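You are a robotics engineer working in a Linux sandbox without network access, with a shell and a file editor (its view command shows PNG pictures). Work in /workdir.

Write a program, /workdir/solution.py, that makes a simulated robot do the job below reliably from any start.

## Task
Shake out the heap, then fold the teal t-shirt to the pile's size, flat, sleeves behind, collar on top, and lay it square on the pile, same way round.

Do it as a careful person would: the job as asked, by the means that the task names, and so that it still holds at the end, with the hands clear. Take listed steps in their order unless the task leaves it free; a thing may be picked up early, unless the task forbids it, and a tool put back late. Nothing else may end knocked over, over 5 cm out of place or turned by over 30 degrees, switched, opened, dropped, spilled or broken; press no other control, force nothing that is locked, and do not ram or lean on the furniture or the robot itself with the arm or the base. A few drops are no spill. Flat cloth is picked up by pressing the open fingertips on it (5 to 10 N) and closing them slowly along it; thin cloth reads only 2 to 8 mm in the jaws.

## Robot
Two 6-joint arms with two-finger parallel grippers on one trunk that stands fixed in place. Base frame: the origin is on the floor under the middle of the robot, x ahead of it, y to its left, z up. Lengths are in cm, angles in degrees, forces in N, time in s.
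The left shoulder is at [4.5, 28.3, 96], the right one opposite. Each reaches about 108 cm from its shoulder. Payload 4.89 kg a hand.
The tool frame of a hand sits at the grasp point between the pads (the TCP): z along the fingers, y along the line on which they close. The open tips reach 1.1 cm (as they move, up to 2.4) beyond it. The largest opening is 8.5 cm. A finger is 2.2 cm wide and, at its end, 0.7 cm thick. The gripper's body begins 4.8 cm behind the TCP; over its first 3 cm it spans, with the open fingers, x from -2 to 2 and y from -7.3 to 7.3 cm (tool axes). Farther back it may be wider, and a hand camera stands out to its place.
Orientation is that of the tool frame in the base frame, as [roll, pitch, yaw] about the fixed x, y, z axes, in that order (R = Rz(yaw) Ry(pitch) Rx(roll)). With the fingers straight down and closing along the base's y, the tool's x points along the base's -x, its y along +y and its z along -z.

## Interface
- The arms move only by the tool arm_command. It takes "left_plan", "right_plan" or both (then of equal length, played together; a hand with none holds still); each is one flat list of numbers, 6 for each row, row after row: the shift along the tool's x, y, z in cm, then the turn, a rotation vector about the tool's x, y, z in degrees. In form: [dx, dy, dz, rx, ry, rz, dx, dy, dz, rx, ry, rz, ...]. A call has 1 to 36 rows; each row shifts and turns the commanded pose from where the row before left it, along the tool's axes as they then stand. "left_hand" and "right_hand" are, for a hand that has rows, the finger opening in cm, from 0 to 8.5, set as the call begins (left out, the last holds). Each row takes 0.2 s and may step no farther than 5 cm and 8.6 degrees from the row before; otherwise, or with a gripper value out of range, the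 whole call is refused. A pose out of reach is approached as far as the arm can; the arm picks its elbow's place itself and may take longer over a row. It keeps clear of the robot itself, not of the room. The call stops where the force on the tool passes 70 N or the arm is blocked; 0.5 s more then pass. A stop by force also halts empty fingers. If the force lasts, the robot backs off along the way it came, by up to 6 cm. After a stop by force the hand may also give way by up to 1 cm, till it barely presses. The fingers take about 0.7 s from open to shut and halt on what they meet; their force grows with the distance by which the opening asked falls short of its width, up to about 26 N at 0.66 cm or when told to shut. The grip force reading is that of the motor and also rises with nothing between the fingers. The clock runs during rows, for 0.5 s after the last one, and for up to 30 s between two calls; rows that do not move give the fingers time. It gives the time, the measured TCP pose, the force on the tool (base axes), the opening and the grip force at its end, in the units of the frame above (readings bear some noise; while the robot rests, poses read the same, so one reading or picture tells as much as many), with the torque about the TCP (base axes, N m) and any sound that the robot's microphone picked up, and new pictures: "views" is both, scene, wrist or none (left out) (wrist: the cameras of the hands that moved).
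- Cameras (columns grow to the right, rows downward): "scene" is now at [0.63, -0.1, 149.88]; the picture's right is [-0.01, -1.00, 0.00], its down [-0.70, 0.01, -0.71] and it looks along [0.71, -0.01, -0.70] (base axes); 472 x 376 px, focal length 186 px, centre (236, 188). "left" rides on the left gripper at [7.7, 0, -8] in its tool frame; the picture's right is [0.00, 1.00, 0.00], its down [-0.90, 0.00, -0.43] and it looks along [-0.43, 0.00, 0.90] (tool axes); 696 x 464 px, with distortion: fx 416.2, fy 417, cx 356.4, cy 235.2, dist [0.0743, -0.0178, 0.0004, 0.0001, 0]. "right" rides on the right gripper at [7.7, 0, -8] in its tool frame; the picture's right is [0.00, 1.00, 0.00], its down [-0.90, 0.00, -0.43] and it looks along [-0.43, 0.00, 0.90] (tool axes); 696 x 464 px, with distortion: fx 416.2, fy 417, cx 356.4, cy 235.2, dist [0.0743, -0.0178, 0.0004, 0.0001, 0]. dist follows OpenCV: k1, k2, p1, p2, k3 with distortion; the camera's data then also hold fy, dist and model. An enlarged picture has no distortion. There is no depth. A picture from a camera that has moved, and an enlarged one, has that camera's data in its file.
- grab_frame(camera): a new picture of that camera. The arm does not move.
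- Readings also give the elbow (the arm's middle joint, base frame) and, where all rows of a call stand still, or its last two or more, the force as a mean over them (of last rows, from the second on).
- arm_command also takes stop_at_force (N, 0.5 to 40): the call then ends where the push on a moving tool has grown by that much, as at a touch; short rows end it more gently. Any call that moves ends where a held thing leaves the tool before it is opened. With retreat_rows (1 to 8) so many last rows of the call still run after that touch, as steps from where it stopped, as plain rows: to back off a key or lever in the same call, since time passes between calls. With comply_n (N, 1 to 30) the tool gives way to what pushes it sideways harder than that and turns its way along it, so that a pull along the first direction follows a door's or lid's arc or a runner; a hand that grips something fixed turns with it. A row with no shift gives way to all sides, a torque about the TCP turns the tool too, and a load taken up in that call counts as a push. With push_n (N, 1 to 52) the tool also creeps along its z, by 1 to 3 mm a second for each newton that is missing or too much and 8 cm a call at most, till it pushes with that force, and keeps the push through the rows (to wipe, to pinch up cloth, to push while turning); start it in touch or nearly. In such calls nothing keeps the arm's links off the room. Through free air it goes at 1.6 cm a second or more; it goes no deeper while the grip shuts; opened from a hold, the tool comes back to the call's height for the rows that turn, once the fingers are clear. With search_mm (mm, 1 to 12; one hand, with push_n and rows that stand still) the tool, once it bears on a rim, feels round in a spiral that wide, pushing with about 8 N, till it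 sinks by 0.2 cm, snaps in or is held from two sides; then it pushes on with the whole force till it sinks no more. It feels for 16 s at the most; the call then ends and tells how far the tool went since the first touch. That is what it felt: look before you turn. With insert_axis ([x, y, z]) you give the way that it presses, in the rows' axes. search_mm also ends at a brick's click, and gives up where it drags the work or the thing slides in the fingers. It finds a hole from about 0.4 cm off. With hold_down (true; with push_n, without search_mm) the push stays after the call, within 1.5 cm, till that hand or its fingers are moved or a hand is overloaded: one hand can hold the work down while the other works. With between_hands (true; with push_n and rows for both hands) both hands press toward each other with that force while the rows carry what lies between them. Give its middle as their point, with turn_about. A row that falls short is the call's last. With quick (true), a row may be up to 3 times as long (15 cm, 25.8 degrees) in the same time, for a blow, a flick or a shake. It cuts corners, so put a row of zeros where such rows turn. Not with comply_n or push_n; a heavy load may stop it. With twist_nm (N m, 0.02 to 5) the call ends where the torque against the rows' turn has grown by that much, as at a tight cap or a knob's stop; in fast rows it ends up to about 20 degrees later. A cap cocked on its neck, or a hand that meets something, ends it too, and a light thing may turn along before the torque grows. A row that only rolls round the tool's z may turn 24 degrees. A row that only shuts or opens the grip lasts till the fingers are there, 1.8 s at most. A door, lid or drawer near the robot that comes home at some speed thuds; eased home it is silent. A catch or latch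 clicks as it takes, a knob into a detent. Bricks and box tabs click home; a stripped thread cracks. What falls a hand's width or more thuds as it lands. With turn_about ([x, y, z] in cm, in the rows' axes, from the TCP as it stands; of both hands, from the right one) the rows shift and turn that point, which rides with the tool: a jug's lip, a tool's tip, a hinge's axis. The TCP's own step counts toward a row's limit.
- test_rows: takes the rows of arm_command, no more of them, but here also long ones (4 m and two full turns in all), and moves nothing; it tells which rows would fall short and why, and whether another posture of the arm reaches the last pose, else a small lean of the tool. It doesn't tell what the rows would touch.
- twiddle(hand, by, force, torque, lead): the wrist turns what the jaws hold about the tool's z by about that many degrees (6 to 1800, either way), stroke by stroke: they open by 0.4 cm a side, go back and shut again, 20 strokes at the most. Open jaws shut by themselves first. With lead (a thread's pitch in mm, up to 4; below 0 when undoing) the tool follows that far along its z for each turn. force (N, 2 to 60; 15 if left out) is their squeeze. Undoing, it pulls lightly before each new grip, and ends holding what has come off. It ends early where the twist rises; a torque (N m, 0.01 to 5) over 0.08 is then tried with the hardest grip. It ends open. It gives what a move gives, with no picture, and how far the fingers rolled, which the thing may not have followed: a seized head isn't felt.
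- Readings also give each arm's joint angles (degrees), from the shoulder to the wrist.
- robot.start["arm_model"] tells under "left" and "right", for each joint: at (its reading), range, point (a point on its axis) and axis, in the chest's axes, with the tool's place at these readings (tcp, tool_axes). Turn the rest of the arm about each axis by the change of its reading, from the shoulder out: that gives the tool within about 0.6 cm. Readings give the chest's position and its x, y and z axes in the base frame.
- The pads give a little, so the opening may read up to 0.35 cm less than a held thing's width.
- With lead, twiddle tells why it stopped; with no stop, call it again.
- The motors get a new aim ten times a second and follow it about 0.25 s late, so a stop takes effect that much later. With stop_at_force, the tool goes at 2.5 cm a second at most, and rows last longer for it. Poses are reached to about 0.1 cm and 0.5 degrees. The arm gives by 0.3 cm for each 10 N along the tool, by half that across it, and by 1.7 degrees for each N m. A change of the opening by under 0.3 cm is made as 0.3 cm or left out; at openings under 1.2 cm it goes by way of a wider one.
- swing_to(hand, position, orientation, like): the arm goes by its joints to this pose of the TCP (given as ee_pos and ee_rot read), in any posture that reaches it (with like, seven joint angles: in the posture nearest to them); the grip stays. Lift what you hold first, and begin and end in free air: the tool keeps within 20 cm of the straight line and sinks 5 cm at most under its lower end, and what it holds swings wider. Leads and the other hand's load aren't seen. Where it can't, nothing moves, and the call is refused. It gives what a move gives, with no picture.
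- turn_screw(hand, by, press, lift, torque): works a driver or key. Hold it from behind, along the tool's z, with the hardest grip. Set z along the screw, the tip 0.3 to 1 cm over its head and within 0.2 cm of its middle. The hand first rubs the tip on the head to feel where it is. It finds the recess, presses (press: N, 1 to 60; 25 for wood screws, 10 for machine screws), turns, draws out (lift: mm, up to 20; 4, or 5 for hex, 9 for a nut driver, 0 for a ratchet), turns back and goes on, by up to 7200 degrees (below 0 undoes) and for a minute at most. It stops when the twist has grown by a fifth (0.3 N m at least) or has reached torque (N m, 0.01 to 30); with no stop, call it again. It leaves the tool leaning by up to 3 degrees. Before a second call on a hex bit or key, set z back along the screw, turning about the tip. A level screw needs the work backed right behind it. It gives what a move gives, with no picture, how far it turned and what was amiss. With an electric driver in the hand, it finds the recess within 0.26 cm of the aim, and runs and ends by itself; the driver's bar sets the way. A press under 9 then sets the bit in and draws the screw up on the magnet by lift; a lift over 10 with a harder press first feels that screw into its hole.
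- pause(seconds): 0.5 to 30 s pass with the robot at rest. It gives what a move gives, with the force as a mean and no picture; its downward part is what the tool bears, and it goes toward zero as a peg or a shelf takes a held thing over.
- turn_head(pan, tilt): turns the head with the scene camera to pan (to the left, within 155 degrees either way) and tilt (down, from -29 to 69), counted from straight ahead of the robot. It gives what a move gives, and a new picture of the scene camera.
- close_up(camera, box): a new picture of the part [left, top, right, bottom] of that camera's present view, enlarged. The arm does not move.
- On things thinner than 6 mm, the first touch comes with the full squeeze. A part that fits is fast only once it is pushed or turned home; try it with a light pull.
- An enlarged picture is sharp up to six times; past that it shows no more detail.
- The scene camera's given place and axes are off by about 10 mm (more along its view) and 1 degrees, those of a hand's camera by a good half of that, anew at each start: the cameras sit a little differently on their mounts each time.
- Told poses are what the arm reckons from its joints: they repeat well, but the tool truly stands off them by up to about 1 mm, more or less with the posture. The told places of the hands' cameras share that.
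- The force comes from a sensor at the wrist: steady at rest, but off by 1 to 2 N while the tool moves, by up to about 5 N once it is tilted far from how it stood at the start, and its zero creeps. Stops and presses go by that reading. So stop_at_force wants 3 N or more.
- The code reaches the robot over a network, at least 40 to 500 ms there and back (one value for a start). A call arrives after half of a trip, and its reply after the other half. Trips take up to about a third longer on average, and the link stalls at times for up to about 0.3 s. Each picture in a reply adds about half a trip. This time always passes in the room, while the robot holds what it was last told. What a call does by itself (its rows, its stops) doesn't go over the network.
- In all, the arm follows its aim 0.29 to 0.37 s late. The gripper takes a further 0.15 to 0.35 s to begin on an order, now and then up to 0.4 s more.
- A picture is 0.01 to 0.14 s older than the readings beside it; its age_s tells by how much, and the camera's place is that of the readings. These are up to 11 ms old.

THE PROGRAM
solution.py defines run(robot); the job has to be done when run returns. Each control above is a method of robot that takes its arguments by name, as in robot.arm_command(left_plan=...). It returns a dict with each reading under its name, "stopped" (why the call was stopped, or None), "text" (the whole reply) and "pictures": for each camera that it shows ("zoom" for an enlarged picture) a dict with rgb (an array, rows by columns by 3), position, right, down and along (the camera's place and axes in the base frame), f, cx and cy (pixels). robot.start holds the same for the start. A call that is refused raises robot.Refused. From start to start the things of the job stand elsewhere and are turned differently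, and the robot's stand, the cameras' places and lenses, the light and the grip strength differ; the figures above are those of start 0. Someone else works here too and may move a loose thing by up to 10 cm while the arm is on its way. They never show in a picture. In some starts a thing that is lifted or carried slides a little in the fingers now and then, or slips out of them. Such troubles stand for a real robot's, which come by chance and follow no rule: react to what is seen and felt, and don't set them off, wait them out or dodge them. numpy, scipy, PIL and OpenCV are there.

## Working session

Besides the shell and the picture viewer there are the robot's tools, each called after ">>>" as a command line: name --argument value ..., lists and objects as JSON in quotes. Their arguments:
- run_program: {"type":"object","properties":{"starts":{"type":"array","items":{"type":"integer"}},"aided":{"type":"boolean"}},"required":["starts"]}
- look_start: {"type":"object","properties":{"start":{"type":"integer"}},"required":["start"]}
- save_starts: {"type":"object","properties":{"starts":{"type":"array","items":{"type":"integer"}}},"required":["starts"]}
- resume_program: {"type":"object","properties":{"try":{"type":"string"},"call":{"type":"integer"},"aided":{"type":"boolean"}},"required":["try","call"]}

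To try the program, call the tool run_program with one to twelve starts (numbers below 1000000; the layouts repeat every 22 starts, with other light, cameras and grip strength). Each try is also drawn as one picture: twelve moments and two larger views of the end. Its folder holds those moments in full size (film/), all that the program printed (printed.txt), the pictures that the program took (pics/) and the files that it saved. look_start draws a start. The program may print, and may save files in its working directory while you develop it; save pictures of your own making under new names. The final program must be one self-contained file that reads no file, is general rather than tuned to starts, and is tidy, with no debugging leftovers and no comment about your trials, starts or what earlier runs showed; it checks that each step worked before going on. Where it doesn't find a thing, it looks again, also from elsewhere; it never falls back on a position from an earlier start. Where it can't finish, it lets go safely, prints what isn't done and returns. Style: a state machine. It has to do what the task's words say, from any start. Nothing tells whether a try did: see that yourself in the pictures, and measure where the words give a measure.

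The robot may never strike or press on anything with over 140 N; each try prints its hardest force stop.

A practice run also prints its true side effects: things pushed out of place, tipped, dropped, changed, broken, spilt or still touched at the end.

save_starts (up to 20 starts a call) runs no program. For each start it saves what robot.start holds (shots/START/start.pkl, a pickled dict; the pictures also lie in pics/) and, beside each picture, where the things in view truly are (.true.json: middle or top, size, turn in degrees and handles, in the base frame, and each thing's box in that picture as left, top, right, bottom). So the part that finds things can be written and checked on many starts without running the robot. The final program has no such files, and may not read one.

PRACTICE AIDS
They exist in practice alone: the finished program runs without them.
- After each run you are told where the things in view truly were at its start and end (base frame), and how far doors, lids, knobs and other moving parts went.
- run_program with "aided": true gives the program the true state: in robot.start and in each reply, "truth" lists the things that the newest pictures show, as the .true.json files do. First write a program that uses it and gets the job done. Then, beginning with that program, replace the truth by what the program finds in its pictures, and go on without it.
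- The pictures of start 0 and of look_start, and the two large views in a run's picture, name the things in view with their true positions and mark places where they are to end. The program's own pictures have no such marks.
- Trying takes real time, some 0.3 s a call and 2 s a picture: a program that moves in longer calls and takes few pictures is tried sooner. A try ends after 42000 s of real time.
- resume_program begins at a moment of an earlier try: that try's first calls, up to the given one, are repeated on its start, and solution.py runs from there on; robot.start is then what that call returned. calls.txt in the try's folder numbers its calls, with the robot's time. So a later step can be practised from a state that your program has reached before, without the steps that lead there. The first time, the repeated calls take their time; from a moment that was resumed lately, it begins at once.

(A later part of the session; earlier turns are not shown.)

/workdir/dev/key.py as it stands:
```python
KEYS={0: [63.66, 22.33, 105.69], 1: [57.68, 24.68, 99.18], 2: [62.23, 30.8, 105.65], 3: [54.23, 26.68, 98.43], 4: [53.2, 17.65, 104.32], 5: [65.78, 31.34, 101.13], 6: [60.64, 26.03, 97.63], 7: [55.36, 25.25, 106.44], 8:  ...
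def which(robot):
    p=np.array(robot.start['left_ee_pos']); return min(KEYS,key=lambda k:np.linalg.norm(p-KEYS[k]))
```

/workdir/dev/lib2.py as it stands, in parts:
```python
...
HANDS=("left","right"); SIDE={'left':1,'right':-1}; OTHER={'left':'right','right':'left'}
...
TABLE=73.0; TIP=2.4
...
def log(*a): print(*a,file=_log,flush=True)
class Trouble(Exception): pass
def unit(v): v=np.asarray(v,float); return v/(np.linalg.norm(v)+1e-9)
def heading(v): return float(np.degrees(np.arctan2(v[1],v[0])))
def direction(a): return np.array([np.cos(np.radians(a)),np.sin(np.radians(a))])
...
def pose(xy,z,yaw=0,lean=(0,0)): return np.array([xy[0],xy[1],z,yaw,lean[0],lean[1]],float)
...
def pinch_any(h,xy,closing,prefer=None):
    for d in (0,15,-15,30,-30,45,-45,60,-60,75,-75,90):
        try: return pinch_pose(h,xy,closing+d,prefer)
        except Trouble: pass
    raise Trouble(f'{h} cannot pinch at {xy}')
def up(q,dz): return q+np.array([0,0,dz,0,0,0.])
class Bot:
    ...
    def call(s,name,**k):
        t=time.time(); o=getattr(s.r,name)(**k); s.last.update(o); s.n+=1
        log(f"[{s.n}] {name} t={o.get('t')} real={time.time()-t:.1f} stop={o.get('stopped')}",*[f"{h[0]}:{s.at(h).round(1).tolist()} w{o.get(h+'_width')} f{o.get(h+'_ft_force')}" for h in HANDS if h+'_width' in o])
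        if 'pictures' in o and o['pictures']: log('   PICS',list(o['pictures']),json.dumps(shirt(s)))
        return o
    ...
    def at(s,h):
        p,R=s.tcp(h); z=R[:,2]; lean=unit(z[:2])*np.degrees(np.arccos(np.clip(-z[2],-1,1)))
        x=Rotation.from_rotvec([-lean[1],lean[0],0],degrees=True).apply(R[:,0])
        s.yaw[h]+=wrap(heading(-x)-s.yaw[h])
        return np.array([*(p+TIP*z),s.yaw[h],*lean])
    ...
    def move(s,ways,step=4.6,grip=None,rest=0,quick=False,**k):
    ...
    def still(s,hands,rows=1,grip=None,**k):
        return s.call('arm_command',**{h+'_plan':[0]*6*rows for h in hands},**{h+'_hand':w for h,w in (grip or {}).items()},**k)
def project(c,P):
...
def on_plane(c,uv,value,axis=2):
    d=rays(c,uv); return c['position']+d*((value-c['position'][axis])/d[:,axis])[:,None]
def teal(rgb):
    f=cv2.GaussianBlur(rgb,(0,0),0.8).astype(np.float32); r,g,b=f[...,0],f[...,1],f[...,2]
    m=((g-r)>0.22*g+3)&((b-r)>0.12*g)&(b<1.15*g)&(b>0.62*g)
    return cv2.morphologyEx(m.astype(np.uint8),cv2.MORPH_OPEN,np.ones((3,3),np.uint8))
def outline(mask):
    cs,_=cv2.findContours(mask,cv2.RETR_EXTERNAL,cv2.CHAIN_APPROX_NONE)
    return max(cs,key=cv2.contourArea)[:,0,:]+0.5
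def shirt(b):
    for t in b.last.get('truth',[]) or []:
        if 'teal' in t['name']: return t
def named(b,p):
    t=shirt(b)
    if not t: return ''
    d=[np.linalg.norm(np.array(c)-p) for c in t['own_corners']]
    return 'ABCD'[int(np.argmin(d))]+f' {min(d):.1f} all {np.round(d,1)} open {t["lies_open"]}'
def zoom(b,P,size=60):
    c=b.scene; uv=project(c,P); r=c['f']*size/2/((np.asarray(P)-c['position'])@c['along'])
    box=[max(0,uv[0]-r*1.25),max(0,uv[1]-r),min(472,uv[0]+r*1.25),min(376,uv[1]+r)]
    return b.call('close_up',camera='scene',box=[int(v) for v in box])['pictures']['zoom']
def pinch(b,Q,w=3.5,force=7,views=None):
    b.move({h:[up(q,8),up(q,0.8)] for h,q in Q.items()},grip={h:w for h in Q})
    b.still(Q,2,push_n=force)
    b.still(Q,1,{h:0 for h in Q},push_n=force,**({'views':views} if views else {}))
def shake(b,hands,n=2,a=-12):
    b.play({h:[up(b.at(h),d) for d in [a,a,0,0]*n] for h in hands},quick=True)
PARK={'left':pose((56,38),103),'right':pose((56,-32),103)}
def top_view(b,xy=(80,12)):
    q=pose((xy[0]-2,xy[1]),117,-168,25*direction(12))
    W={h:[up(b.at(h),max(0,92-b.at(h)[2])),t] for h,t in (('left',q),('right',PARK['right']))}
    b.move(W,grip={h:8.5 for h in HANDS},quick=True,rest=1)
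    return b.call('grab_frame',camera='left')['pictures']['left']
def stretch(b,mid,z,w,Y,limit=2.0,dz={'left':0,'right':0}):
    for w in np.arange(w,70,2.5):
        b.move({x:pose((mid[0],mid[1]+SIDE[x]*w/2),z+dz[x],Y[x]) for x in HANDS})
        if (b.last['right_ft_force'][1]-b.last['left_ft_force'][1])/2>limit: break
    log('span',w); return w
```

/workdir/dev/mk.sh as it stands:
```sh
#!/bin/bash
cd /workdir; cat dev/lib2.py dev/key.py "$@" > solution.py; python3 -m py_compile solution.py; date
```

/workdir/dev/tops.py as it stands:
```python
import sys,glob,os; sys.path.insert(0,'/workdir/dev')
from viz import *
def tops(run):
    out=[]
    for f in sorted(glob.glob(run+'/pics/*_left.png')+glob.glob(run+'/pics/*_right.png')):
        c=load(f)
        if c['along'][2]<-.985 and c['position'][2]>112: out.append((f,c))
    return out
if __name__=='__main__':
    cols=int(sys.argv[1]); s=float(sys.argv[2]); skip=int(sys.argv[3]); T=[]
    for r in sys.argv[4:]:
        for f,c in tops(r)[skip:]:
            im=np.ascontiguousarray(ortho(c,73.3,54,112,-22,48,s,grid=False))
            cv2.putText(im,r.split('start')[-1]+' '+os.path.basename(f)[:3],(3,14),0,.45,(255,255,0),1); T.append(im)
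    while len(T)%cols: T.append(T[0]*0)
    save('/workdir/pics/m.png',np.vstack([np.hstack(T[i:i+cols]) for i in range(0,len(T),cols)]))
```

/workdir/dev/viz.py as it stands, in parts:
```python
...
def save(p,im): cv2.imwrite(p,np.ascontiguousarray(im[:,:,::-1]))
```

View /workdir/pics/m.png

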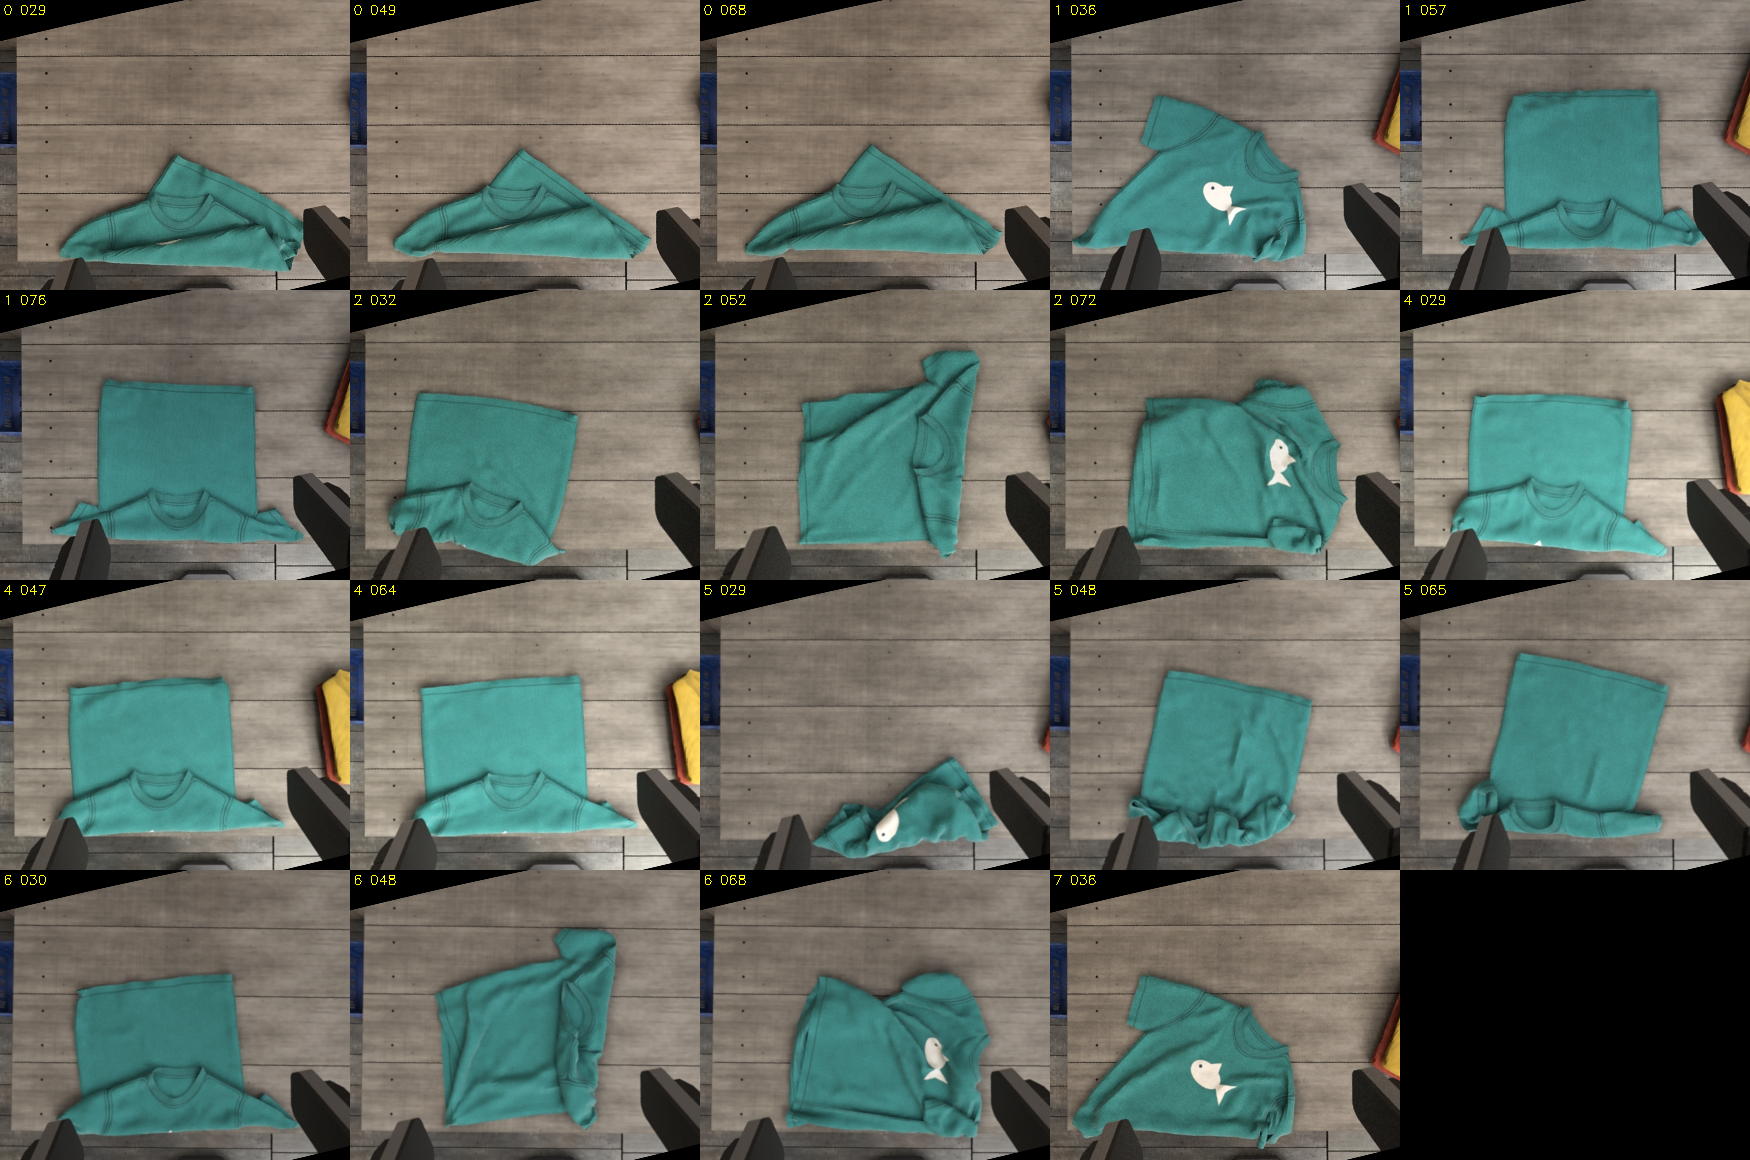

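```bash
cd /workdir; cat > dev/see.py <<'EOF'
PX=5; X1,Y1,NX,NY=118.,52.,66,108
def to_px(P): P=np.asarray(P,float); return np.stack([(Y1-P[...,1])*PX-.5,(X1-P[...,0])*PX-.5],-1)
def to_cm(uv): uv=np.asarray(uv,float); return np.stack([X1-(uv[...,1]+.5)/PX,Y1-(uv[...,0]+.5)/PX],-1)
def plan(c,z):
    v,u=np.mgrid[:NX*PX,:NY*PX]; P=to_cm(np.stack([u,v],-1))
    uv=(project(c,np.concatenate([P,np.full(u.shape+(1,),z)],-1))-.5).astype(np.float32)
    return cv2.remap(c['rgb'],uv[...,0],uv[...,1],cv2.INTER_LINEAR)
class Shape:
    STEP=0.25
    def __init__(s,c,z=0.4):
        s.rgb=plan(c,TABLE+z); m=teal(s.rgb)
        cs,_=cv2.findContours(m,cv2.RETR_EXTERNAL,cv2.CHAIN_APPROX_NONE)
        if not cs: raise Trouble('no shirt')
        k=max(cs,key=cv2.contourArea); s.mask=cv2.drawContours(np.zeros_like(m),[k],0,1,-1)
        s.area=s.mask.sum()/PX**2
        P=to_cm(k[:,0]); P=np.vstack([P,P[:1]]); t=np.r_[0,np.cumsum(np.linalg.norm(np.diff(P,axis=0),axis=1))]
        from scipy.ndimage import gaussian_filter1d
        P=gaussian_filter1d(P[:-1],1.5,axis=0,mode='wrap'); P=np.vstack([P,P[:1]]); t=np.r_[0,np.cumsum(np.linalg.norm(np.diff(P,axis=0),axis=1))]
        g=np.arange(0,t[-1],s.STEP); s.P=np.stack([np.interp(g,t,P[:,i]) for i in (0,1)],1)
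        if np.sum(s.P[:,0]*np.roll(s.P[:,1],-1)-s.P[:,1]*np.roll(s.P[:,0],-1))<0: s.P=s.P[::-1]
        s.mid=to_cm(np.argwhere(s.mask).mean(0)[::-1])
    def walk(s,i,cm): return s.P[(i+int(round(cm/s.STEP)))%len(s.P)]
    def turning(s,cm):
        n=int(cm/s.STEP); a=s.P-np.roll(s.P,n,0); b=np.roll(s.P,-n,0)-s.P
        return np.degrees(np.arctan2(a[:,0]*b[:,1]-a[:,1]*b[:,0],(a*b).sum(1)))
    def corners(s,cm=3.,least=50):
        from scipy.ndimage import maximum_filter1d
        t=s.turning(cm); return [i for i in np.flatnonzero((t>least)&(t==maximum_filter1d(t,int(1.6*cm/s.STEP),mode='wrap')))]
    def outward(s,i,cm=3.): return unit(unit(s.P[i]-s.walk(i,cm))+unit(s.P[i]-s.walk(i,-cm)))
    def hem(s):
        best=None; K=s.corners(); n=len(s.P)
        for i in K:
            for j in K:
                w=np.linalg.norm(s.P[j]-s.P[i]); m=(j-i)%n
                if not 25<w<34 or m*s.STEP>w*1.2: continue
                e=unit(s.P[j]-s.P[i]); inward=np.array([-e[1],e[0]])
                bow=np.abs((s.P[(i+np.arange(m))%n]-s.P[i])@inward).max()
                sides=[(s.walk(i,-d)-s.P[i])@inward/d for d in (7,14)]+[(s.walk(j,d)-s.P[j])@inward/d for d in (7,14)]
                cost=bow/2.5+(1-min(sides))/0.2+abs(w-30)/6
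                if bow<3 and min(sides)>0.78 and (best is None or cost<best[0]): best=(cost,i,j)
        return best
EOF
cat > dev/t1.py <<'EOF'
import sys,os; os.chdir('/tmp'); sys.path.insert(0,'/workdir/dev')
exec(open('/workdir/dev/lib2.py').read()); exec(open('/workdir/dev/see.py').read())
from tops import tops; from viz import save
T=[]
for r in sys.argv[1:]:
    for n,(f,c) in enumerate(tops('/workdir/'+r)):
        if n==0 and len(T)>3: continue
        try: S=Shape(c)
        except Trouble: continue
        im=S.rgb.copy(); t=S.turning(3)
        for i in S.corners():
            p=to_px(S.P[i]).round().astype(int); cv2.circle(im,tuple(p),3,(255,0,0),-1); cv2.putText(im,str(int(t[i])),tuple(p+3),0,.35,(255,255,255),1)
        H=S.hem()
        if H: cv2.line(im,*[tuple(to_px(S.P[i]).round().astype(int)) for i in H[1:]],(255,255,0),1)
        im=im[50:330,20:370].copy(); cv2.putText(im,r.split('start')[-1]+' '+os.path.basename(f)[:3]+f' {S.area:.0f} {H[0] if H else 0:.1f}',(3,14),0,.45,(255,255,0),1); T.append(im)
cols=5
while len(T)%cols: T.append(T[0]*0)
save('/workdir/pics/m.png',np.vstack([np.hstack(T[i:i+cols]) for i in range(0,len(T),cols)]))
EOF
python3 dev/t1.py runs/007_start{0,1,2,5,6}; grep -A3 -B3 MISS runs/007_start3/log.txt | cut -c1-260; head -12 runs/007_start3/log.txt | grep arm_c | cut -c1-230
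```

```text
[6] arm_command t=9.8 real=6.4 stop=None l:[55.9, 38.0, 103.0, 0.0, -0.1, -0.0] w8.53 f[0.5, 0.2, -0.1] r:[77.0, -8.3, 73.2, 91.8, 0.1, 0.1] w3.05 f[-0.1, 0.5, -0.3]
[7] arm_command t=12.1 real=18.7 stop=None l:[55.9, 38.0, 103.0, 0.0, -0.1, -0.0] w8.53 f[1.1, 0.3, -0.4] r:[77.0, -8.3, 73.0, 91.9, 0.1, -0.2] w0.15 f[-2.6, -1.2, 8.1]
[8] arm_command t=15.4 real=32.2 stop=stopped in row 14 (right hand): the held thing left the tool; the commanded pose is now the measured one l:[55.9, 38.0, 103.0, 0.0, -0.1, -0.0] w8.53 f[0.8, 0.6, -0.5] r:[83.6, 6.8, 126.5, 91.0, 33.9, 14.8] w0.0 f[0.0, 0.2
MISS 3.7 t: 15.4 | left_ee_pos: [55.89, 37.96, 105.38] | left_ee_rot: [-180.0, -0.1, -180.0] | left_ft_force: [0.8, 0.6, -0.5] | left_wrist_torque: [-0.09, 0.11, 0.02] | left_width: 8.53 | left_finger_force: 0.1 | left_joint angles: [-10.9, 0.1, 0.0, 103.0, 10
[9] arm_command t=18.5 real=13.0 stop=None l:[55.9, 38.0, 103.0, 0.0, -0.1, -0.0] w8.53 f[0.6, -0.4, -0.5] r:[83.6, 6.8, 126.6, 91.1, 34.0, 14.9] w0.0 f[-0.4, -0.2, 0.1]
[10] close_up t=None real=0.5 stop=None
   PICS ['zoom'] {"name": "small teal t-shirt", "centre": [80.2, 6.9, 75.6], "corners": [[67.5, -0.2, 73.5], [85.6, -1.0, 74.6], [90.7, 18.0, 73.5], [70.5, 12.6, 73.5]], "top_z": 81.6, "own_corners": [[70.9, -0.9, 73.2], [81.8, 8.9, 73.9], [89.0, 17.7, 73.6], 
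[2] arm_command t=4.1 real=1.6 stop=None l:[78.0, 12.1, 117.0, -168.0, 24.5, 5.1] w8.53 f[0.5, 0.2, -0.8] r:[56.0, -32.0, 103.0, -0.2, 0.1, -0.1] w8.53 f[-0.1, 0.1, -0.4]
[4] arm_command t=6.7 real=1.4 stop=None l:[55.9, 38.0, 103.0, 0.2, -0.1, -0.1] w8.53 f[0.6, -0.2, -0.1] r:[76.8, -8.1, 95.1, 91.8, -0.2, 0.2] w8.53 f[0.1, 0.0, -0.2]
[5] arm_command t=8.7 real=3.3 stop=None l:[55.9, 38.0, 103.0, 0.0, -0.1, -0.0] w8.53 f[1.0, 0.3, -0.1] r:[77.0, -8.3, 73.8, 91.9, -0.0, 0.1] w3.05 f[0.2, 0.4, 0.1]
[6] arm_command t=9.8 real=6.4 stop=None l:[55.9, 38.0, 103.0, 0.0, -0.1, -0.0] w8.53 f[0.5, 0.2, -0.1] r:[77.0, -8.3, 73.2, 91.8, 0.1, 0.1] w3.05 f[-0.1, 0.5, -0.3]
[7] arm_command t=12.1 real=18.7 stop=None l:[55.9, 38.0, 103.0, 0.0, -0.1, -0.0] w8.53 f[1.1, 0.3, -0.4] r:[77.0, -8.3, 73.0, 91.9, 0.1, -0.2] w0.15 f[-2.6, -1.2, 8.1]
[8] arm_command t=15.4 real=32.2 stop=stopped in row 14 (right hand): the held thing left the tool; the commanded pose is now the measured one l:[55.9, 38.0, 103.0, 0.0, -0.1, -0.0] w8.53 f[0.8, 0.6, -0.5] r:[83.6, 6.8, 126.5, 91.
[9] arm_command t=18.5 real=13.0 stop=None l:[55.9, 38.0, 103.0, 0.0, -0.1, -0.0] w8.53 f[0.6, -0.4, -0.5] r:[83.6, 6.8, 126.6, 91.1, 34.0, 14.9] w0.0 f[-0.4, -0.2, 0.1]
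```

View /workdir/pics/m.png

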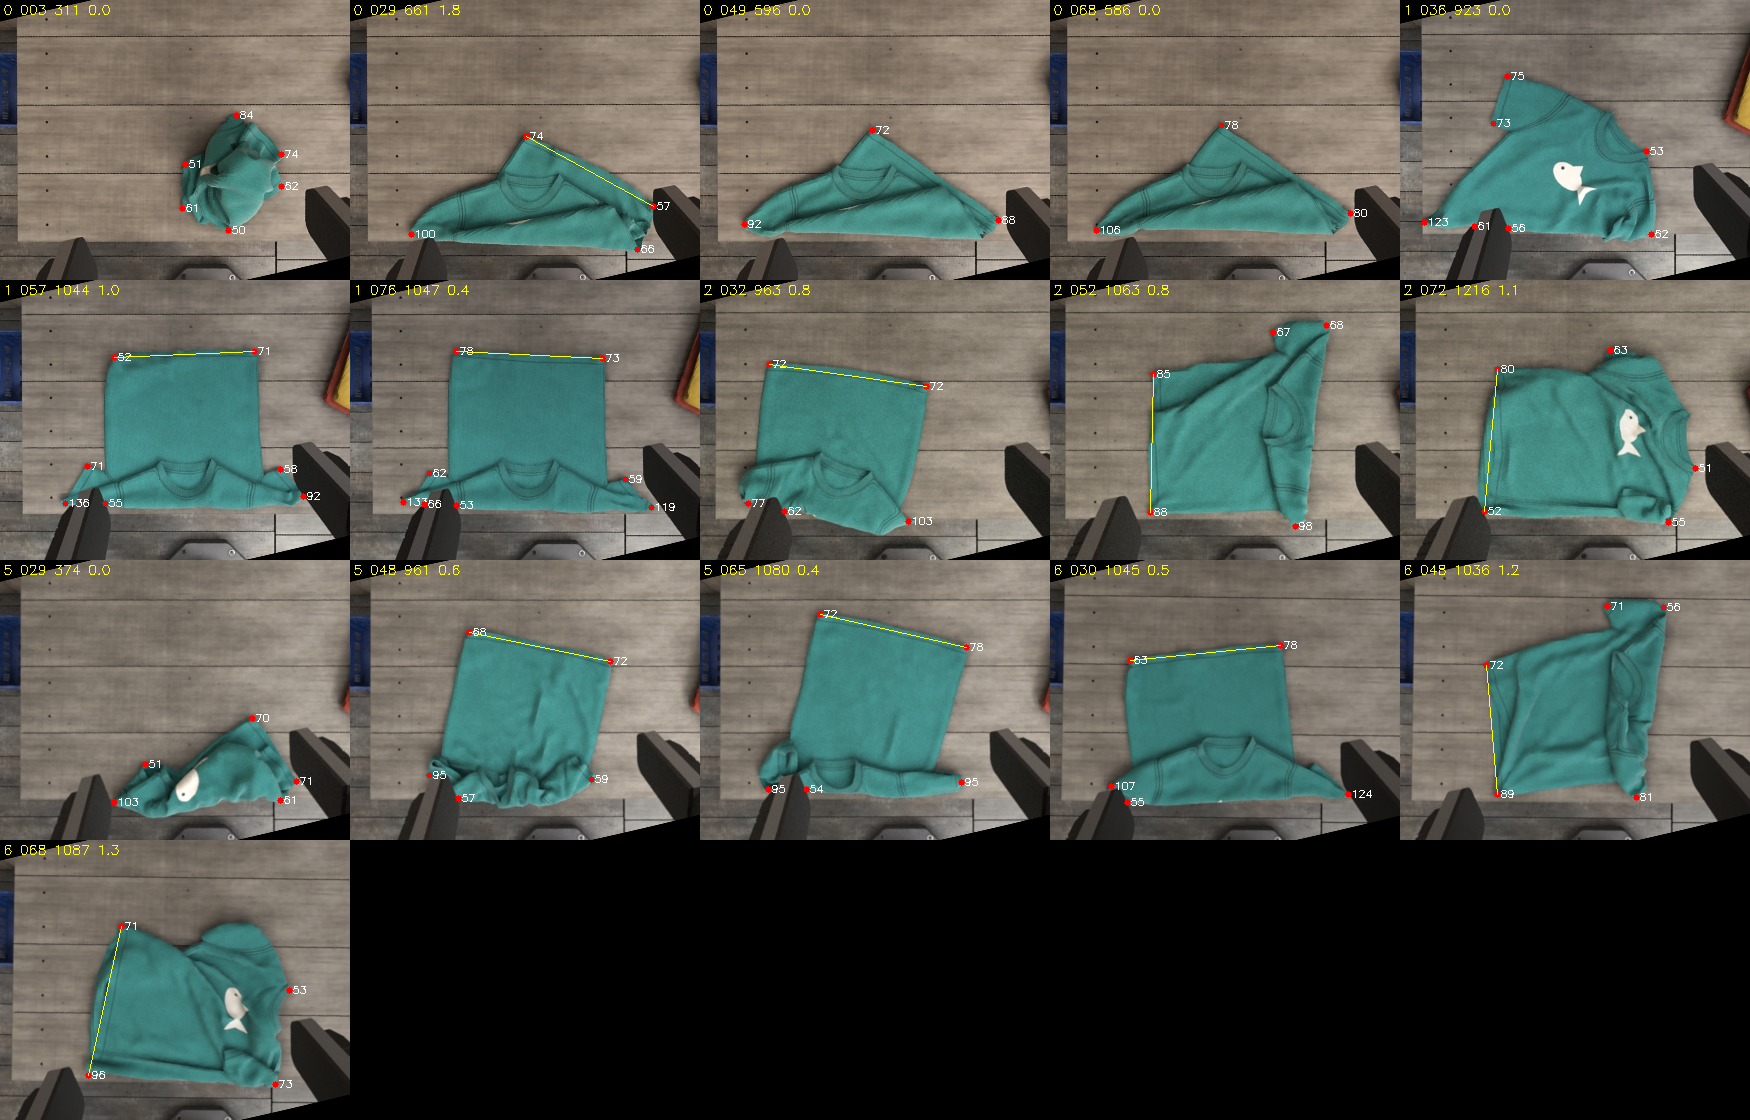

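```bash
cd /workdir; python3 - <<'EOF'
s=open('dev/lib2.py').read()
s=s.replace("q=pose((xy[0]-2,xy[1]),117,-168,25*direction(12))","q=pose((xy[0]-2,xy[1]),128,-172,25*direction(8))").replace("def top_view(b,xy=(80,12))","def top_view(b,xy=(76,13))")
s=s.replace("for w in np.arange(w,70,2.5):","for w in np.arange(w,58,2.5):").replace("        if (b.last['right_ft_force']","        held(b,HANDS)\n        if (b.last['right_ft_force']")
s+='''
def held(b,hands):
    for h in hands:
        if b.last[h+'_width']<0.06: raise Trouble(h+' lost the cloth')
'''
open('dev/lib2.py','w').write(s)
EOF
cat > dev/e5.py <<'EOF'
def corner_pose(S,i,h,inset=1.6):
    u=S.outward(i); return pinch_any(h,S.P[i]-inset*u,heading(u)+90)
def lay_front(b,w,Y,depth):
    b.move({x:[pose((97,8+SIDE[x]*w/2),TABLE+depth+1,Y[x]),pose((72,12+SIDE[x]*w/2),TABLE+7,Y[x]),pose((63,12+SIDE[x]*w/2),TABLE+1.5,Y[x])] for x in HANDS},step=3.5)
    b.still(HANDS,1,{x:3.5 for x in HANDS})
def shake_out(b,S,n):
    K=[i for i in S.corners(3,40)]
    i=max(K,key=lambda i:(S.P[i]-S.mid)@direction([120,0,60,180][n%4]))
    h='left' if S.P[i][1]>0 else 'right'; g=OTHER[h]; s=SIDE[h]
    q=corner_pose(S,i,h); log('corner',named(b,q[:3]))
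    b.move({h:up(q,22),g:PARK[g]},quick=True,rest=1)
    pinch(b,{h:q},w=3)
    top=pose((84,4-s*4),130,q[3])
    b.move({h:[up(q,15),top]}); held(b,[h])
    shake(b,[h]); held(b,[h])
    c=zoom(b,top[:3]-[0,0,28],70); L=top[2]-on_plane(c,outline(teal(c['rgb'])),top[0],0)[:,2].min()
    log('hang',h,round(L,1),named(b,b.at(h)[:3]))
    p1=top.copy(); p1[2]=min(top[2],TABLE+L)
    p2=pose((63,4+s*32 if s>0 else -22),p1[2]-(24 if s>0 else 18),q[3])
    look=pose((64,6-s*6),100)
    c=b.move({h:[p1,p2],g:[PARK[g],look]},step=3.5,views='both')['pictures'][g]
    S=Shape(c); i=int(np.argmax(S.P@unit((p1-p2)[:2]))); log('tip',named(b,np.array([*S.P[i],TABLE])))
    q=corner_pose(S,i,g)
    pinch(b,{g:q},w=3)
    Y={x:b.at(x)[3] for x in HANDS}
    b.move({g:[up(q,14),pose((78,8-s*17),115,Y[g])],h:[b.at(h),pose((78,8+s*17),115,Y[h])]})
    w=stretch(b,(78,8),115,39,Y,1.5)-1
    shake(b,HANDS,a=-8); held(b,HANDS)
    zoom(b,(78,8,100),60)
    log('held',[named(b,b.at(x)[:3]) for x in HANDS])
    lay_front(b,w,Y,31)
def by_hem(b,S,H,k):
    A,B=S.P[H[1]],S.P[H[2]]; e=unit(B-A); n=np.array([-e[1],e[0]])
    pts=sorted([A+1.8*e+1.6*n,B-1.8*e+1.6*n],key=lambda p:-p[1]-.3*p[0])
    Q={x:pinch_any(x,p,heading(e)+(90 if k%2 else 0)) for x,p in zip(HANDS,pts)}
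    b.move({x:up(q,20) for x,q in Q.items()},quick=True,rest=1)
    pinch(b,Q,w=3,views='wrist')
    w=np.linalg.norm(pts[0]-pts[1]); turn=90-heading(pts[0]-pts[1])
    Y={x:Q[x][3]+turn for x in HANDS}
    b.move({x:[up(Q[x],10),pose((78,10+SIDE[x]*w/2),120,Y[x])] for x in HANDS}); held(b,HANDS)
    shake(b,HANDS,a=-8); held(b,HANDS)
    zoom(b,(78,10,100),60)
    log('held',[named(b,b.at(x)[:3]) for x in HANDS])
    if k%3==0:
        b.move({x:[pose((100,8+SIDE[x]*w/2),TABLE+42,Y[x]),pose((72,12+SIDE[x]*w/2),TABLE+8,Y[x]),pose((62,12+SIDE[x]*w/2),TABLE+1.5,Y[x])] for x in HANDS},step=3.5)
    else:
        xc=81; y0,y1=(36,-7) if k%3==1 else (-8,36)
        P=lambda x,y,z,xc=xc:pose((xc+SIDE[x]*w/2,y),z,Y[x]-90)
        mid=lambda x:pose(np.array([78,10])+SIDE[x]*w/2*direction(45),120,Y[x]-45)
        b.move({x:[mid(x),P(x,12,119,79),P(x,y0,TABLE+42,79)] for x in HANDS},views='scene')
        b.move({x:[P(x,y1+(y0-y1)*.25,TABLE+8),P(x,y1,TABLE+1.5)] for x in HANDS},step=3.5,views='scene')
    b.still(HANDS,1,{x:3 for x in HANDS})
def run(robot):
    b=Bot(robot); k=which(robot)
    b.scene=b.call('turn_head',pan=4,tilt=38)['pictures']['scene']
    for n in range(3):
        try:
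            S=Shape(top_view(b)); H=S.hem(); log('LAID',shirt(b)['lies_open'],S.area,H)
            if H: by_hem(b,S,H,k); S=Shape(top_view(b)); log('LAID',shirt(b)['lies_open'],S.area,S.hem()); return
            if n<2: shake_out(b,S,n)
        except Trouble as e:
            log('TROUBLE',e); b.still(HANDS,1,{x:3 for x in HANDS})
EOF
dev/mk.sh dev/see.py dev/e5.py
```

```text
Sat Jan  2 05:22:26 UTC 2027
```

>>> run_program --starts '[0,1,2,3,4,5,7,8,10,13]' --aided true

```text
start 0: the program ran to its end; ended at 113 s after 48 calls; force stops 0; side effects: none; picture: runs/008_start0/film.png
truly, at the start (base frame, cm): small teal t-shirt middle [73.5, 2.5, 76.2], its own corners (two of the hem, then the upper outer ends) [[67.4, 2.1, 73.1], [70.9, 1.5, 73.2], [76.9, -6.7, 73.1], [68.4, 10.0, 73.1]], the middle of its top edge [83.2, 0.7, 73.2], 21% lying open; folded small t-shirt middle [87.8, -32.7, 76.1], turned -66.0 degrees
truly, at the end (base frame, cm): small teal t-shirt middle [70.2, 12.5, 73.6], its own corners (two of the hem, then the upper outer ends) [[62.9, -14.5, 74.7], [77.5, 8.0, 74.5], [62.6, 36.9, 75.1], [89.8, 1.9, 73.3]], the middle of its top edge [80.9, 26.1, 73.2], 66% lying open; folded small t-shirt middle [87.8, -32.7, 76.1], turned -66.0 degrees; folded small t-shirt middle [87.5, -32.6, 74.0], turned -68.0 degrees

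start 1: the program ran to its end; ended at 123 s after 48 calls; force stops 0; side effects: none; picture: runs/008_start1/film.png
truly, at the start (base frame, cm): small teal t-shirt middle [73.5, 2.5, 76.2], its own corners (two of the hem, then the upper outer ends) [[67.4, 2.1, 73.1], [70.9, 1.5, 73.2], [76.9, -6.7, 73.1], [68.4, 10.0, 73.1]], the middle of its top edge [83.2, 0.7, 73.2], 21% lying open; folded small t-shirt middle [90.4, -28.5, 76.1], turned -109.0 degrees; folded small t-shirt middle [90.2, -27.9, 74.0], turned -112.0 degrees; narrow chimney middle [70.0, -70.5, 76.5], turned -90.0 degrees
truly, at the end (base frame, cm): small teal t-shirt middle [70.5, 13.5, 73.5], its own corners (two of the hem, then the upper outer ends) [[62.5, -13.7, 74.0], [80.0, 9.6, 74.6], [63.1, 38.3, 75.3], [90.0, 2.7, 73.8]], the middle of its top edge [80.9, 26.7, 73.2], 66% lying open

start 2: the program ran to its end; ended at 113 s after 42 calls; force stops 0; side effects: none; picture: runs/008_start2/film.png
truly, at the start (base frame, cm): small teal t-shirt middle [73.5, 2.5, 76.2], its own corners (two of the hem, then the upper outer ends) [[67.4, 2.1, 73.1], [70.9, 1.5, 73.2], [76.9, -6.7, 73.1], [68.4, 10.0, 73.1]], the middle of its top edge [83.2, 0.7, 73.2], 21% lying open; folded small t-shirt middle [80.4, -31.4, 76.1], turned -72.0 degrees
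truly, at the end (base frame, cm): small teal t-shirt middle [71.4, 11.4, 73.9], its own corners (two of the hem, then the upper outer ends) [[65.2, 33.1, 75.2], [58.6, 9.4, 73.0], [63.1, -9.2, 75.4], [90.4, 22.5, 73.1]], the middle of its top edge [81.5, -1.3, 73.2], 63% lying open; folded small t-shirt middle [80.4, -31.4, 76.1], turned -72.0 degrees; folded small t-shirt middle [80.2, -30.7, 74.0], turned -75.0 degrees

start 3: the program ran to its end; ended at 95 s after 47 calls; force stops 0; side effects: none; picture: runs/008_start3/film.png
truly, at the start (base frame, cm): small teal t-shirt middle [73.5, 2.5, 76.2], its own corners (two of the hem, then the upper outer ends) [[67.4, 2.1, 73.1], [70.9, 1.5, 73.2], [76.9, -6.7, 73.1], [68.4, 10.0, 73.1]], the middle of its top edge [83.2, 0.7, 73.2], 21% lying open; folded small t-shirt middle [77.6, -40.1, 76.1], turned -88.0 degrees; folded small t-shirt middle [77.4, -39.7, 74.0], turned -91.0 degrees
truly, at the end (base frame, cm): small teal t-shirt middle [71.1, 13.5, 73.5], its own corners (two of the hem, then the upper outer ends) [[62.0, -13.8, 74.1], [80.4, 9.3, 74.8], [63.6, 36.4, 76.1], [91.1, 2.3, 73.4]], the middle of its top edge [82.1, 26.6, 73.2], 67% lying open; folded small t-shirt middle [77.6, -40.1, 76.1], turned -88.0 degrees; folded small t-shirt middle [77.4, -39.7, 74.0], turned -91.0 degrees

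start 4: the program ran to its end; ended at 113 s after 47 calls; force stops 0; side effects: none; picture: runs/008_start4/film.png
truly, at the start (base frame, cm): small teal t-shirt middle [73.5, 2.5, 76.2], its own corners (two of the hem, then the upper outer ends) [[67.3, 2.1, 73.1], [70.9, 1.6, 73.2], [76.9, -6.7, 73.1], [68.4, 10.0, 73.1]], the middle of its top edge [83.2, 0.8, 73.2], 21% lying open; folded small t-shirt middle [82.7, -25.3, 76.1], turned -83.0 degrees; folded small t-shirt middle [82.7, -24.6, 74.0], turned -85.0 degrees
truly, at the end (base frame, cm): small teal t-shirt middle [70.0, 12.8, 73.6], its own corners (two of the hem, then the upper outer ends) [[63.2, 38.5, 74.5], [79.7, 16.7, 74.3], [61.7, -12.8, 74.6], [89.0, 22.5, 73.3]], the middle of its top edge [79.1, -0.6, 73.2], 62% lying open; folded small t-shirt middle [82.7, -25.3, 76.1], turned -83.0 degrees; folded small t-shirt middle [82.7, -24.6, 74.0], turned -85.0 degrees

start 5: the program ran to its end; ended at 138 s after 58 calls; force stops 0; side effects: none; picture: runs/008_start5/film.png
truly, at the start (base frame, cm): small teal t-shirt middle [73.5, 2.5, 76.2], its own corners (two of the hem, then the upper outer ends) [[67.4, 2.1, 73.1], [70.9, 1.5, 73.2], [76.9, -6.7, 73.1], [68.4, 10.0, 73.1]], the middle of its top edge [83.2, 0.7, 73.2], 21% lying open; folded small t-shirt middle [86.1, -32.7, 76.1], turned -108.0 degrees; folded small t-shirt middle [85.9, -32.2, 74.0], turned -111.0 degrees
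truly, at the end (base frame, cm): small teal t-shirt middle [79.4, 12.7, 74.8], its own corners (two of the hem, then the upper outer ends) [[97.0, 14.8, 73.2], [69.4, 14.3, 73.1], [60.8, 11.7, 73.4], [90.8, 8.1, 75.4]], the middle of its top edge [74.8, 16.9, 75.2], 31% lying open; folded small t-shirt middle [86.1, -32.7, 76.1], turned -108.0 degrees; folded small t-shirt middle [85.9, -32.2, 74.0], turned -111.0 degrees

start 7: the program ran to its end; ended at 127 s after 48 calls; force stops 0; side effects: none; picture: runs/008_start7/film.png
truly, at the start (base frame, cm): small teal t-shirt middle [73.5, 2.5, 76.2], its own corners (two of the hem, then the upper outer ends) [[67.3, 2.1, 73.1], [70.9, 1.6, 73.2], [76.9, -6.7, 73.1], [68.4, 10.0, 73.1]], the middle of its top edge [83.2, 0.8, 73.2], 21% lying open; folded small t-shirt middle [80.0, -27.6, 76.1], turned -112.0 degrees; folded small t-shirt middle [79.9, -26.8, 74.0], turned -114.0 degrees
truly, at the end (base frame, cm): small teal t-shirt middle [70.4, 12.6, 73.5], its own corners (two of the hem, then the upper outer ends) [[62.0, -13.9, 74.8], [79.7, 9.8, 74.3], [62.8, 37.7, 75.1], [89.6, 1.1, 73.3]], the middle of its top edge [81.6, 25.2, 73.2], 66% lying open; folded small t-shirt middle [80.0, -27.6, 76.1], turned -112.0 degrees; folded small t-shirt middle [79.9, -26.8, 74.0], turned -114.0 degrees

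start 8: the program ran to its end; ended at 109 s after 46 calls; force stops 0; side effects: none; picture: runs/008_start8/film.png
truly, at the start (base frame, cm): small teal t-shirt middle [73.5, 2.5, 76.2], its own corners (two of the hem, then the upper outer ends) [[67.4, 2.1, 73.1], [70.9, 1.5, 73.2], [76.9, -6.7, 73.1], [68.4, 10.0, 73.1]], the middle of its top edge [83.2, 0.7, 73.2], 21% lying open; folded small t-shirt middle [85.6, -36.2, 76.1], turned -71.0 degrees; folded small t-shirt middle [85.4, -35.6, 74.0], turned -74.0 degrees
truly, at the end (base frame, cm): small teal t-shirt middle [71.2, 14.0, 73.5], its own corners (two of the hem, then the upper outer ends) [[63.6, -13.2, 74.0], [76.8, 7.7, 73.1], [63.8, 34.0, 75.4], [92.7, 3.7, 73.2]], the middle of its top edge [82.7, 27.7, 73.2], 74% lying open; folded small t-shirt middle [85.6, -36.2, 76.1], turned -71.0 degrees; folded small t-shirt middle [85.4, -35.6, 74.0], turned -74.0 degrees

start 10: the program ran to its end; ended at 107 s after 47 calls; force stops 0; side effects: none; picture: runs/008_start10/film.png
truly, at the start (base frame, cm): small teal t-shirt middle [73.5, 2.5, 76.2], its own corners (two of the hem, then the upper outer ends) [[67.3, 2.1, 73.1], [70.9, 1.6, 73.2], [76.9, -6.7, 73.1], [68.4, 10.0, 73.1]], the middle of its top edge [83.2, 0.8, 73.2], 21% lying open; folded small t-shirt middle [82.4, -38.3, 76.1], turned -94.0 degrees; folded small t-shirt middle [82.3, -38.4, 74.0], turned -97.0 degrees
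truly, at the end (base frame, cm): small teal t-shirt middle [65.7, 7.7, 73.9], its own corners (two of the hem, then the upper outer ends) [[65.5, 34.0, 74.1], [70.0, 8.3, 73.9], [69.7, -11.4, 73.9], [81.9, 14.9, 73.3]], the middle of its top edge [68.6, -6.6, 73.7], 46% lying open; folded small t-shirt middle [82.4, -38.3, 76.1], turned -94.0 degrees; folded small t-shirt middle [82.3, -38.4, 74.0], turned -97.0 degrees

start 13: the program ran to its end; ended at 96 s after 47 calls; force stops 0; side effects: none; picture: runs/008_start13/film.png
truly, at the start (base frame, cm): small teal t-shirt middle [73.5, 2.5, 76.2], its own corners (two of the hem, then the upper outer ends) [[67.3, 2.1, 73.1], [70.9, 1.6, 73.2], [76.9, -6.7, 73.1], [68.4, 10.0, 73.1]], the middle of its top edge [83.2, 0.8, 73.2], 21% lying open; folded small t-shirt middle [78.5, -32.3, 76.1], turned -75.0 degrees; folded small t-shirt middle [78.4, -31.4, 74.0], turned -78.0 degrees
truly, at the end (base frame, cm): small teal t-shirt middle [69.5, 13.0, 73.5], its own corners (two of the hem, then the upper outer ends) [[63.1, 39.6, 74.6], [78.5, 15.5, 74.4], [62.0, -12.8, 74.9], [88.8, 24.4, 73.5]], the middle of its top edge [79.7, 0.3, 73.2], 64% lying open; folded small t-shirt middle [78.5, -32.3, 76.1], turned -75.0 degrees; folded small t-shirt middle [78.4, -31.4, 74.0], turned -78.0 degrees
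```

```bash
cd /workdir; for d in runs/008*; do echo $d; grep -E '^(corner|hang|tip|span|held|LAID|MISS|TROU)' $d/log.txt | sed -E 's/ all \[[^]]*\]//g; s/open [0-9.]+//g; s/np.float64//g; s/np.int64//g' | cut -c1-60 | paste -sd'|'; done; python3 dev/tops.py 6 4.5 1 runs/008*
```

```text
runs/008_start0
LAID 0.21 305.16 None|corner D 1.2 |hang left 40.5 D 1.8 |tip B 1.5 |span 44.0|held ['D 2.8 ', 'B 1.0 ']|LAID 0.62 933.36 None|corner C 1.8 |hang left 51.3 C 1.3 |tip A 0.8 |span 51.5|held ['C 1.4 ', 'A 1.3 ']|LAID 0.66 982.64 None
runs/008_start1
LAID 0.21 295.12 None|corner D 0.2 |hang left 41.1 D 2.7 |tip B 2.0 |span 44.0|held ['D 3.6 ', 'B 0.9 ']|LAID 0.57 815.76 None|corner C 1.2 |hang left 52.6 C 0.7 |tip A 0.5 |span 51.5|held ['C 0.7 ', 'A 1.1 ']|LAID 0.66 935.92 None
runs/008_start10
LAID 0.21 301.2 None|corner D 1.6 |hang left 40.9 D 4.1 |tip C 2.1 |span 44.0|held ['D 5.2 ', 'B 1.8 ']|LAID 0.35 501.2 None|corner A 2.8 |hang left 56.2 A 2.5 |tip C 11.6 |span 49.0|held ['A 3.0 ', 'C 9.6 ']|LAID 0.46 658.68 None
runs/008_start13
LAID 0.21 301.84 None|corner D 1.4 |hang left 42.4 D 3.2 |tip C 1.4 |span 41.5|held ['D 5.6 ', 'C 1.2 ']|LAID 0.4 586.2 None|corner A 1.9 |hang left 54.4 A 2.1 |tip C 1.5 |span 51.5|held ['A 2.2 ', 'C 1.2 ']|LAID 0.64 941.44 None
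runs/008_start2
LAID 0.21 311.84 None|corner D 0.7 |hang left 43.8 D 2.7 |tip C 1.4 |span 41.5|held ['D 3.9 ', 'C 2.4 ']|LAID 0.36 547.0 None|corner A 1.7 |hang left 36.1 A 2.1 |tip C 1.7 |span 39.0|held ['A 2.1 ', 'C 1.1 ']|MISS 1.9 t: 107.0 | left_ee_pos: [63.26, 32.81, 76.88] | lef|LAID 0.63 948.08 None
runs/008_start3
LAID 0.21 307.0 None|corner D 1.0 |hang left 45.0 D 4.0 |tip B 2.7 |span 44.0|held ['D 5.1 ', 'B 3.2 ']|LAID 0.58 860.52 None|corner C 1.8 |hang left 54.6 C 1.3 |tip A 1.6 |span 49.0|held ['C 1.2 ', 'A 2.1 ']|LAID 0.67 1012.72 None
runs/008_start4
LAID 0.21 303.88 None|corner D 0.9 |hang left 39.4 D 2.0 |tip C 1.1 |span 41.5|held ['D 3.6 ', 'C 1.3 ']|LAID 0.39 563.24 None|corner A 1.2 |hang left 54.7 A 1.0 |tip C 1.1 |span 51.5|held ['A 1.0 ', 'C 2.0 ']|LAID 0.62 914.76 None
runs/008_start5
LAID 0.21 292.08 None|corner D 1.2 |hang left 43.6 D 7.1 |tip C 1.8 |span 44.0|held ['D 8.0 ', 'C 2.1 ']|LAID 0.4 560.24 None|corner A 2.6 |hang left 56.7 A 3.1 |tip C 10.5 |span 46.5|held ['A 3.1 ', 'C 10.4 ']|LAID 0.48 651.12 ((2.098701860679594), (468), (591))|held ['D 1.1 ', 'C 2.6 ']|MISS 20.5 t: 131.2 | left_ee_pos: [90.4, 12.27, 121.12] | le|MISS 49.1 t: 132.4 | left_ee_pos: [90.61, 13.39, 118.13] | l|LAID 0.31 427.68 None
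runs/008_start7
LAID 0.21 307.84 None|corner D 1.0 |hang left 42.8 D 1.9 |tip B 2.1 |span 44.0|held ['D 2.7 ', 'B 0.5 ']|LAID 0.62 928.24 None|corner C 1.8 |hang left 57.0 C 1.2 |tip A 0.5 |span 51.5|held ['C 1.2 ', 'A 1.0 ']|LAID 0.66 980.56 None
runs/008_start8
LAID 0.21 301.48 None|corner D 1.2 |hang left 43.0 D 2.9 |tip B 2.1 |span 44.0|held ['D 3.5 ', 'B 3.7 ']|LAID 0.59 863.28 None|corner C 1.8 |hang left 52.9 C 1.7 |tip A 1.8 |span 46.5|held ['C 1.7 ', 'A 3.1 ']|LAID 0.74 1110.96 None
```

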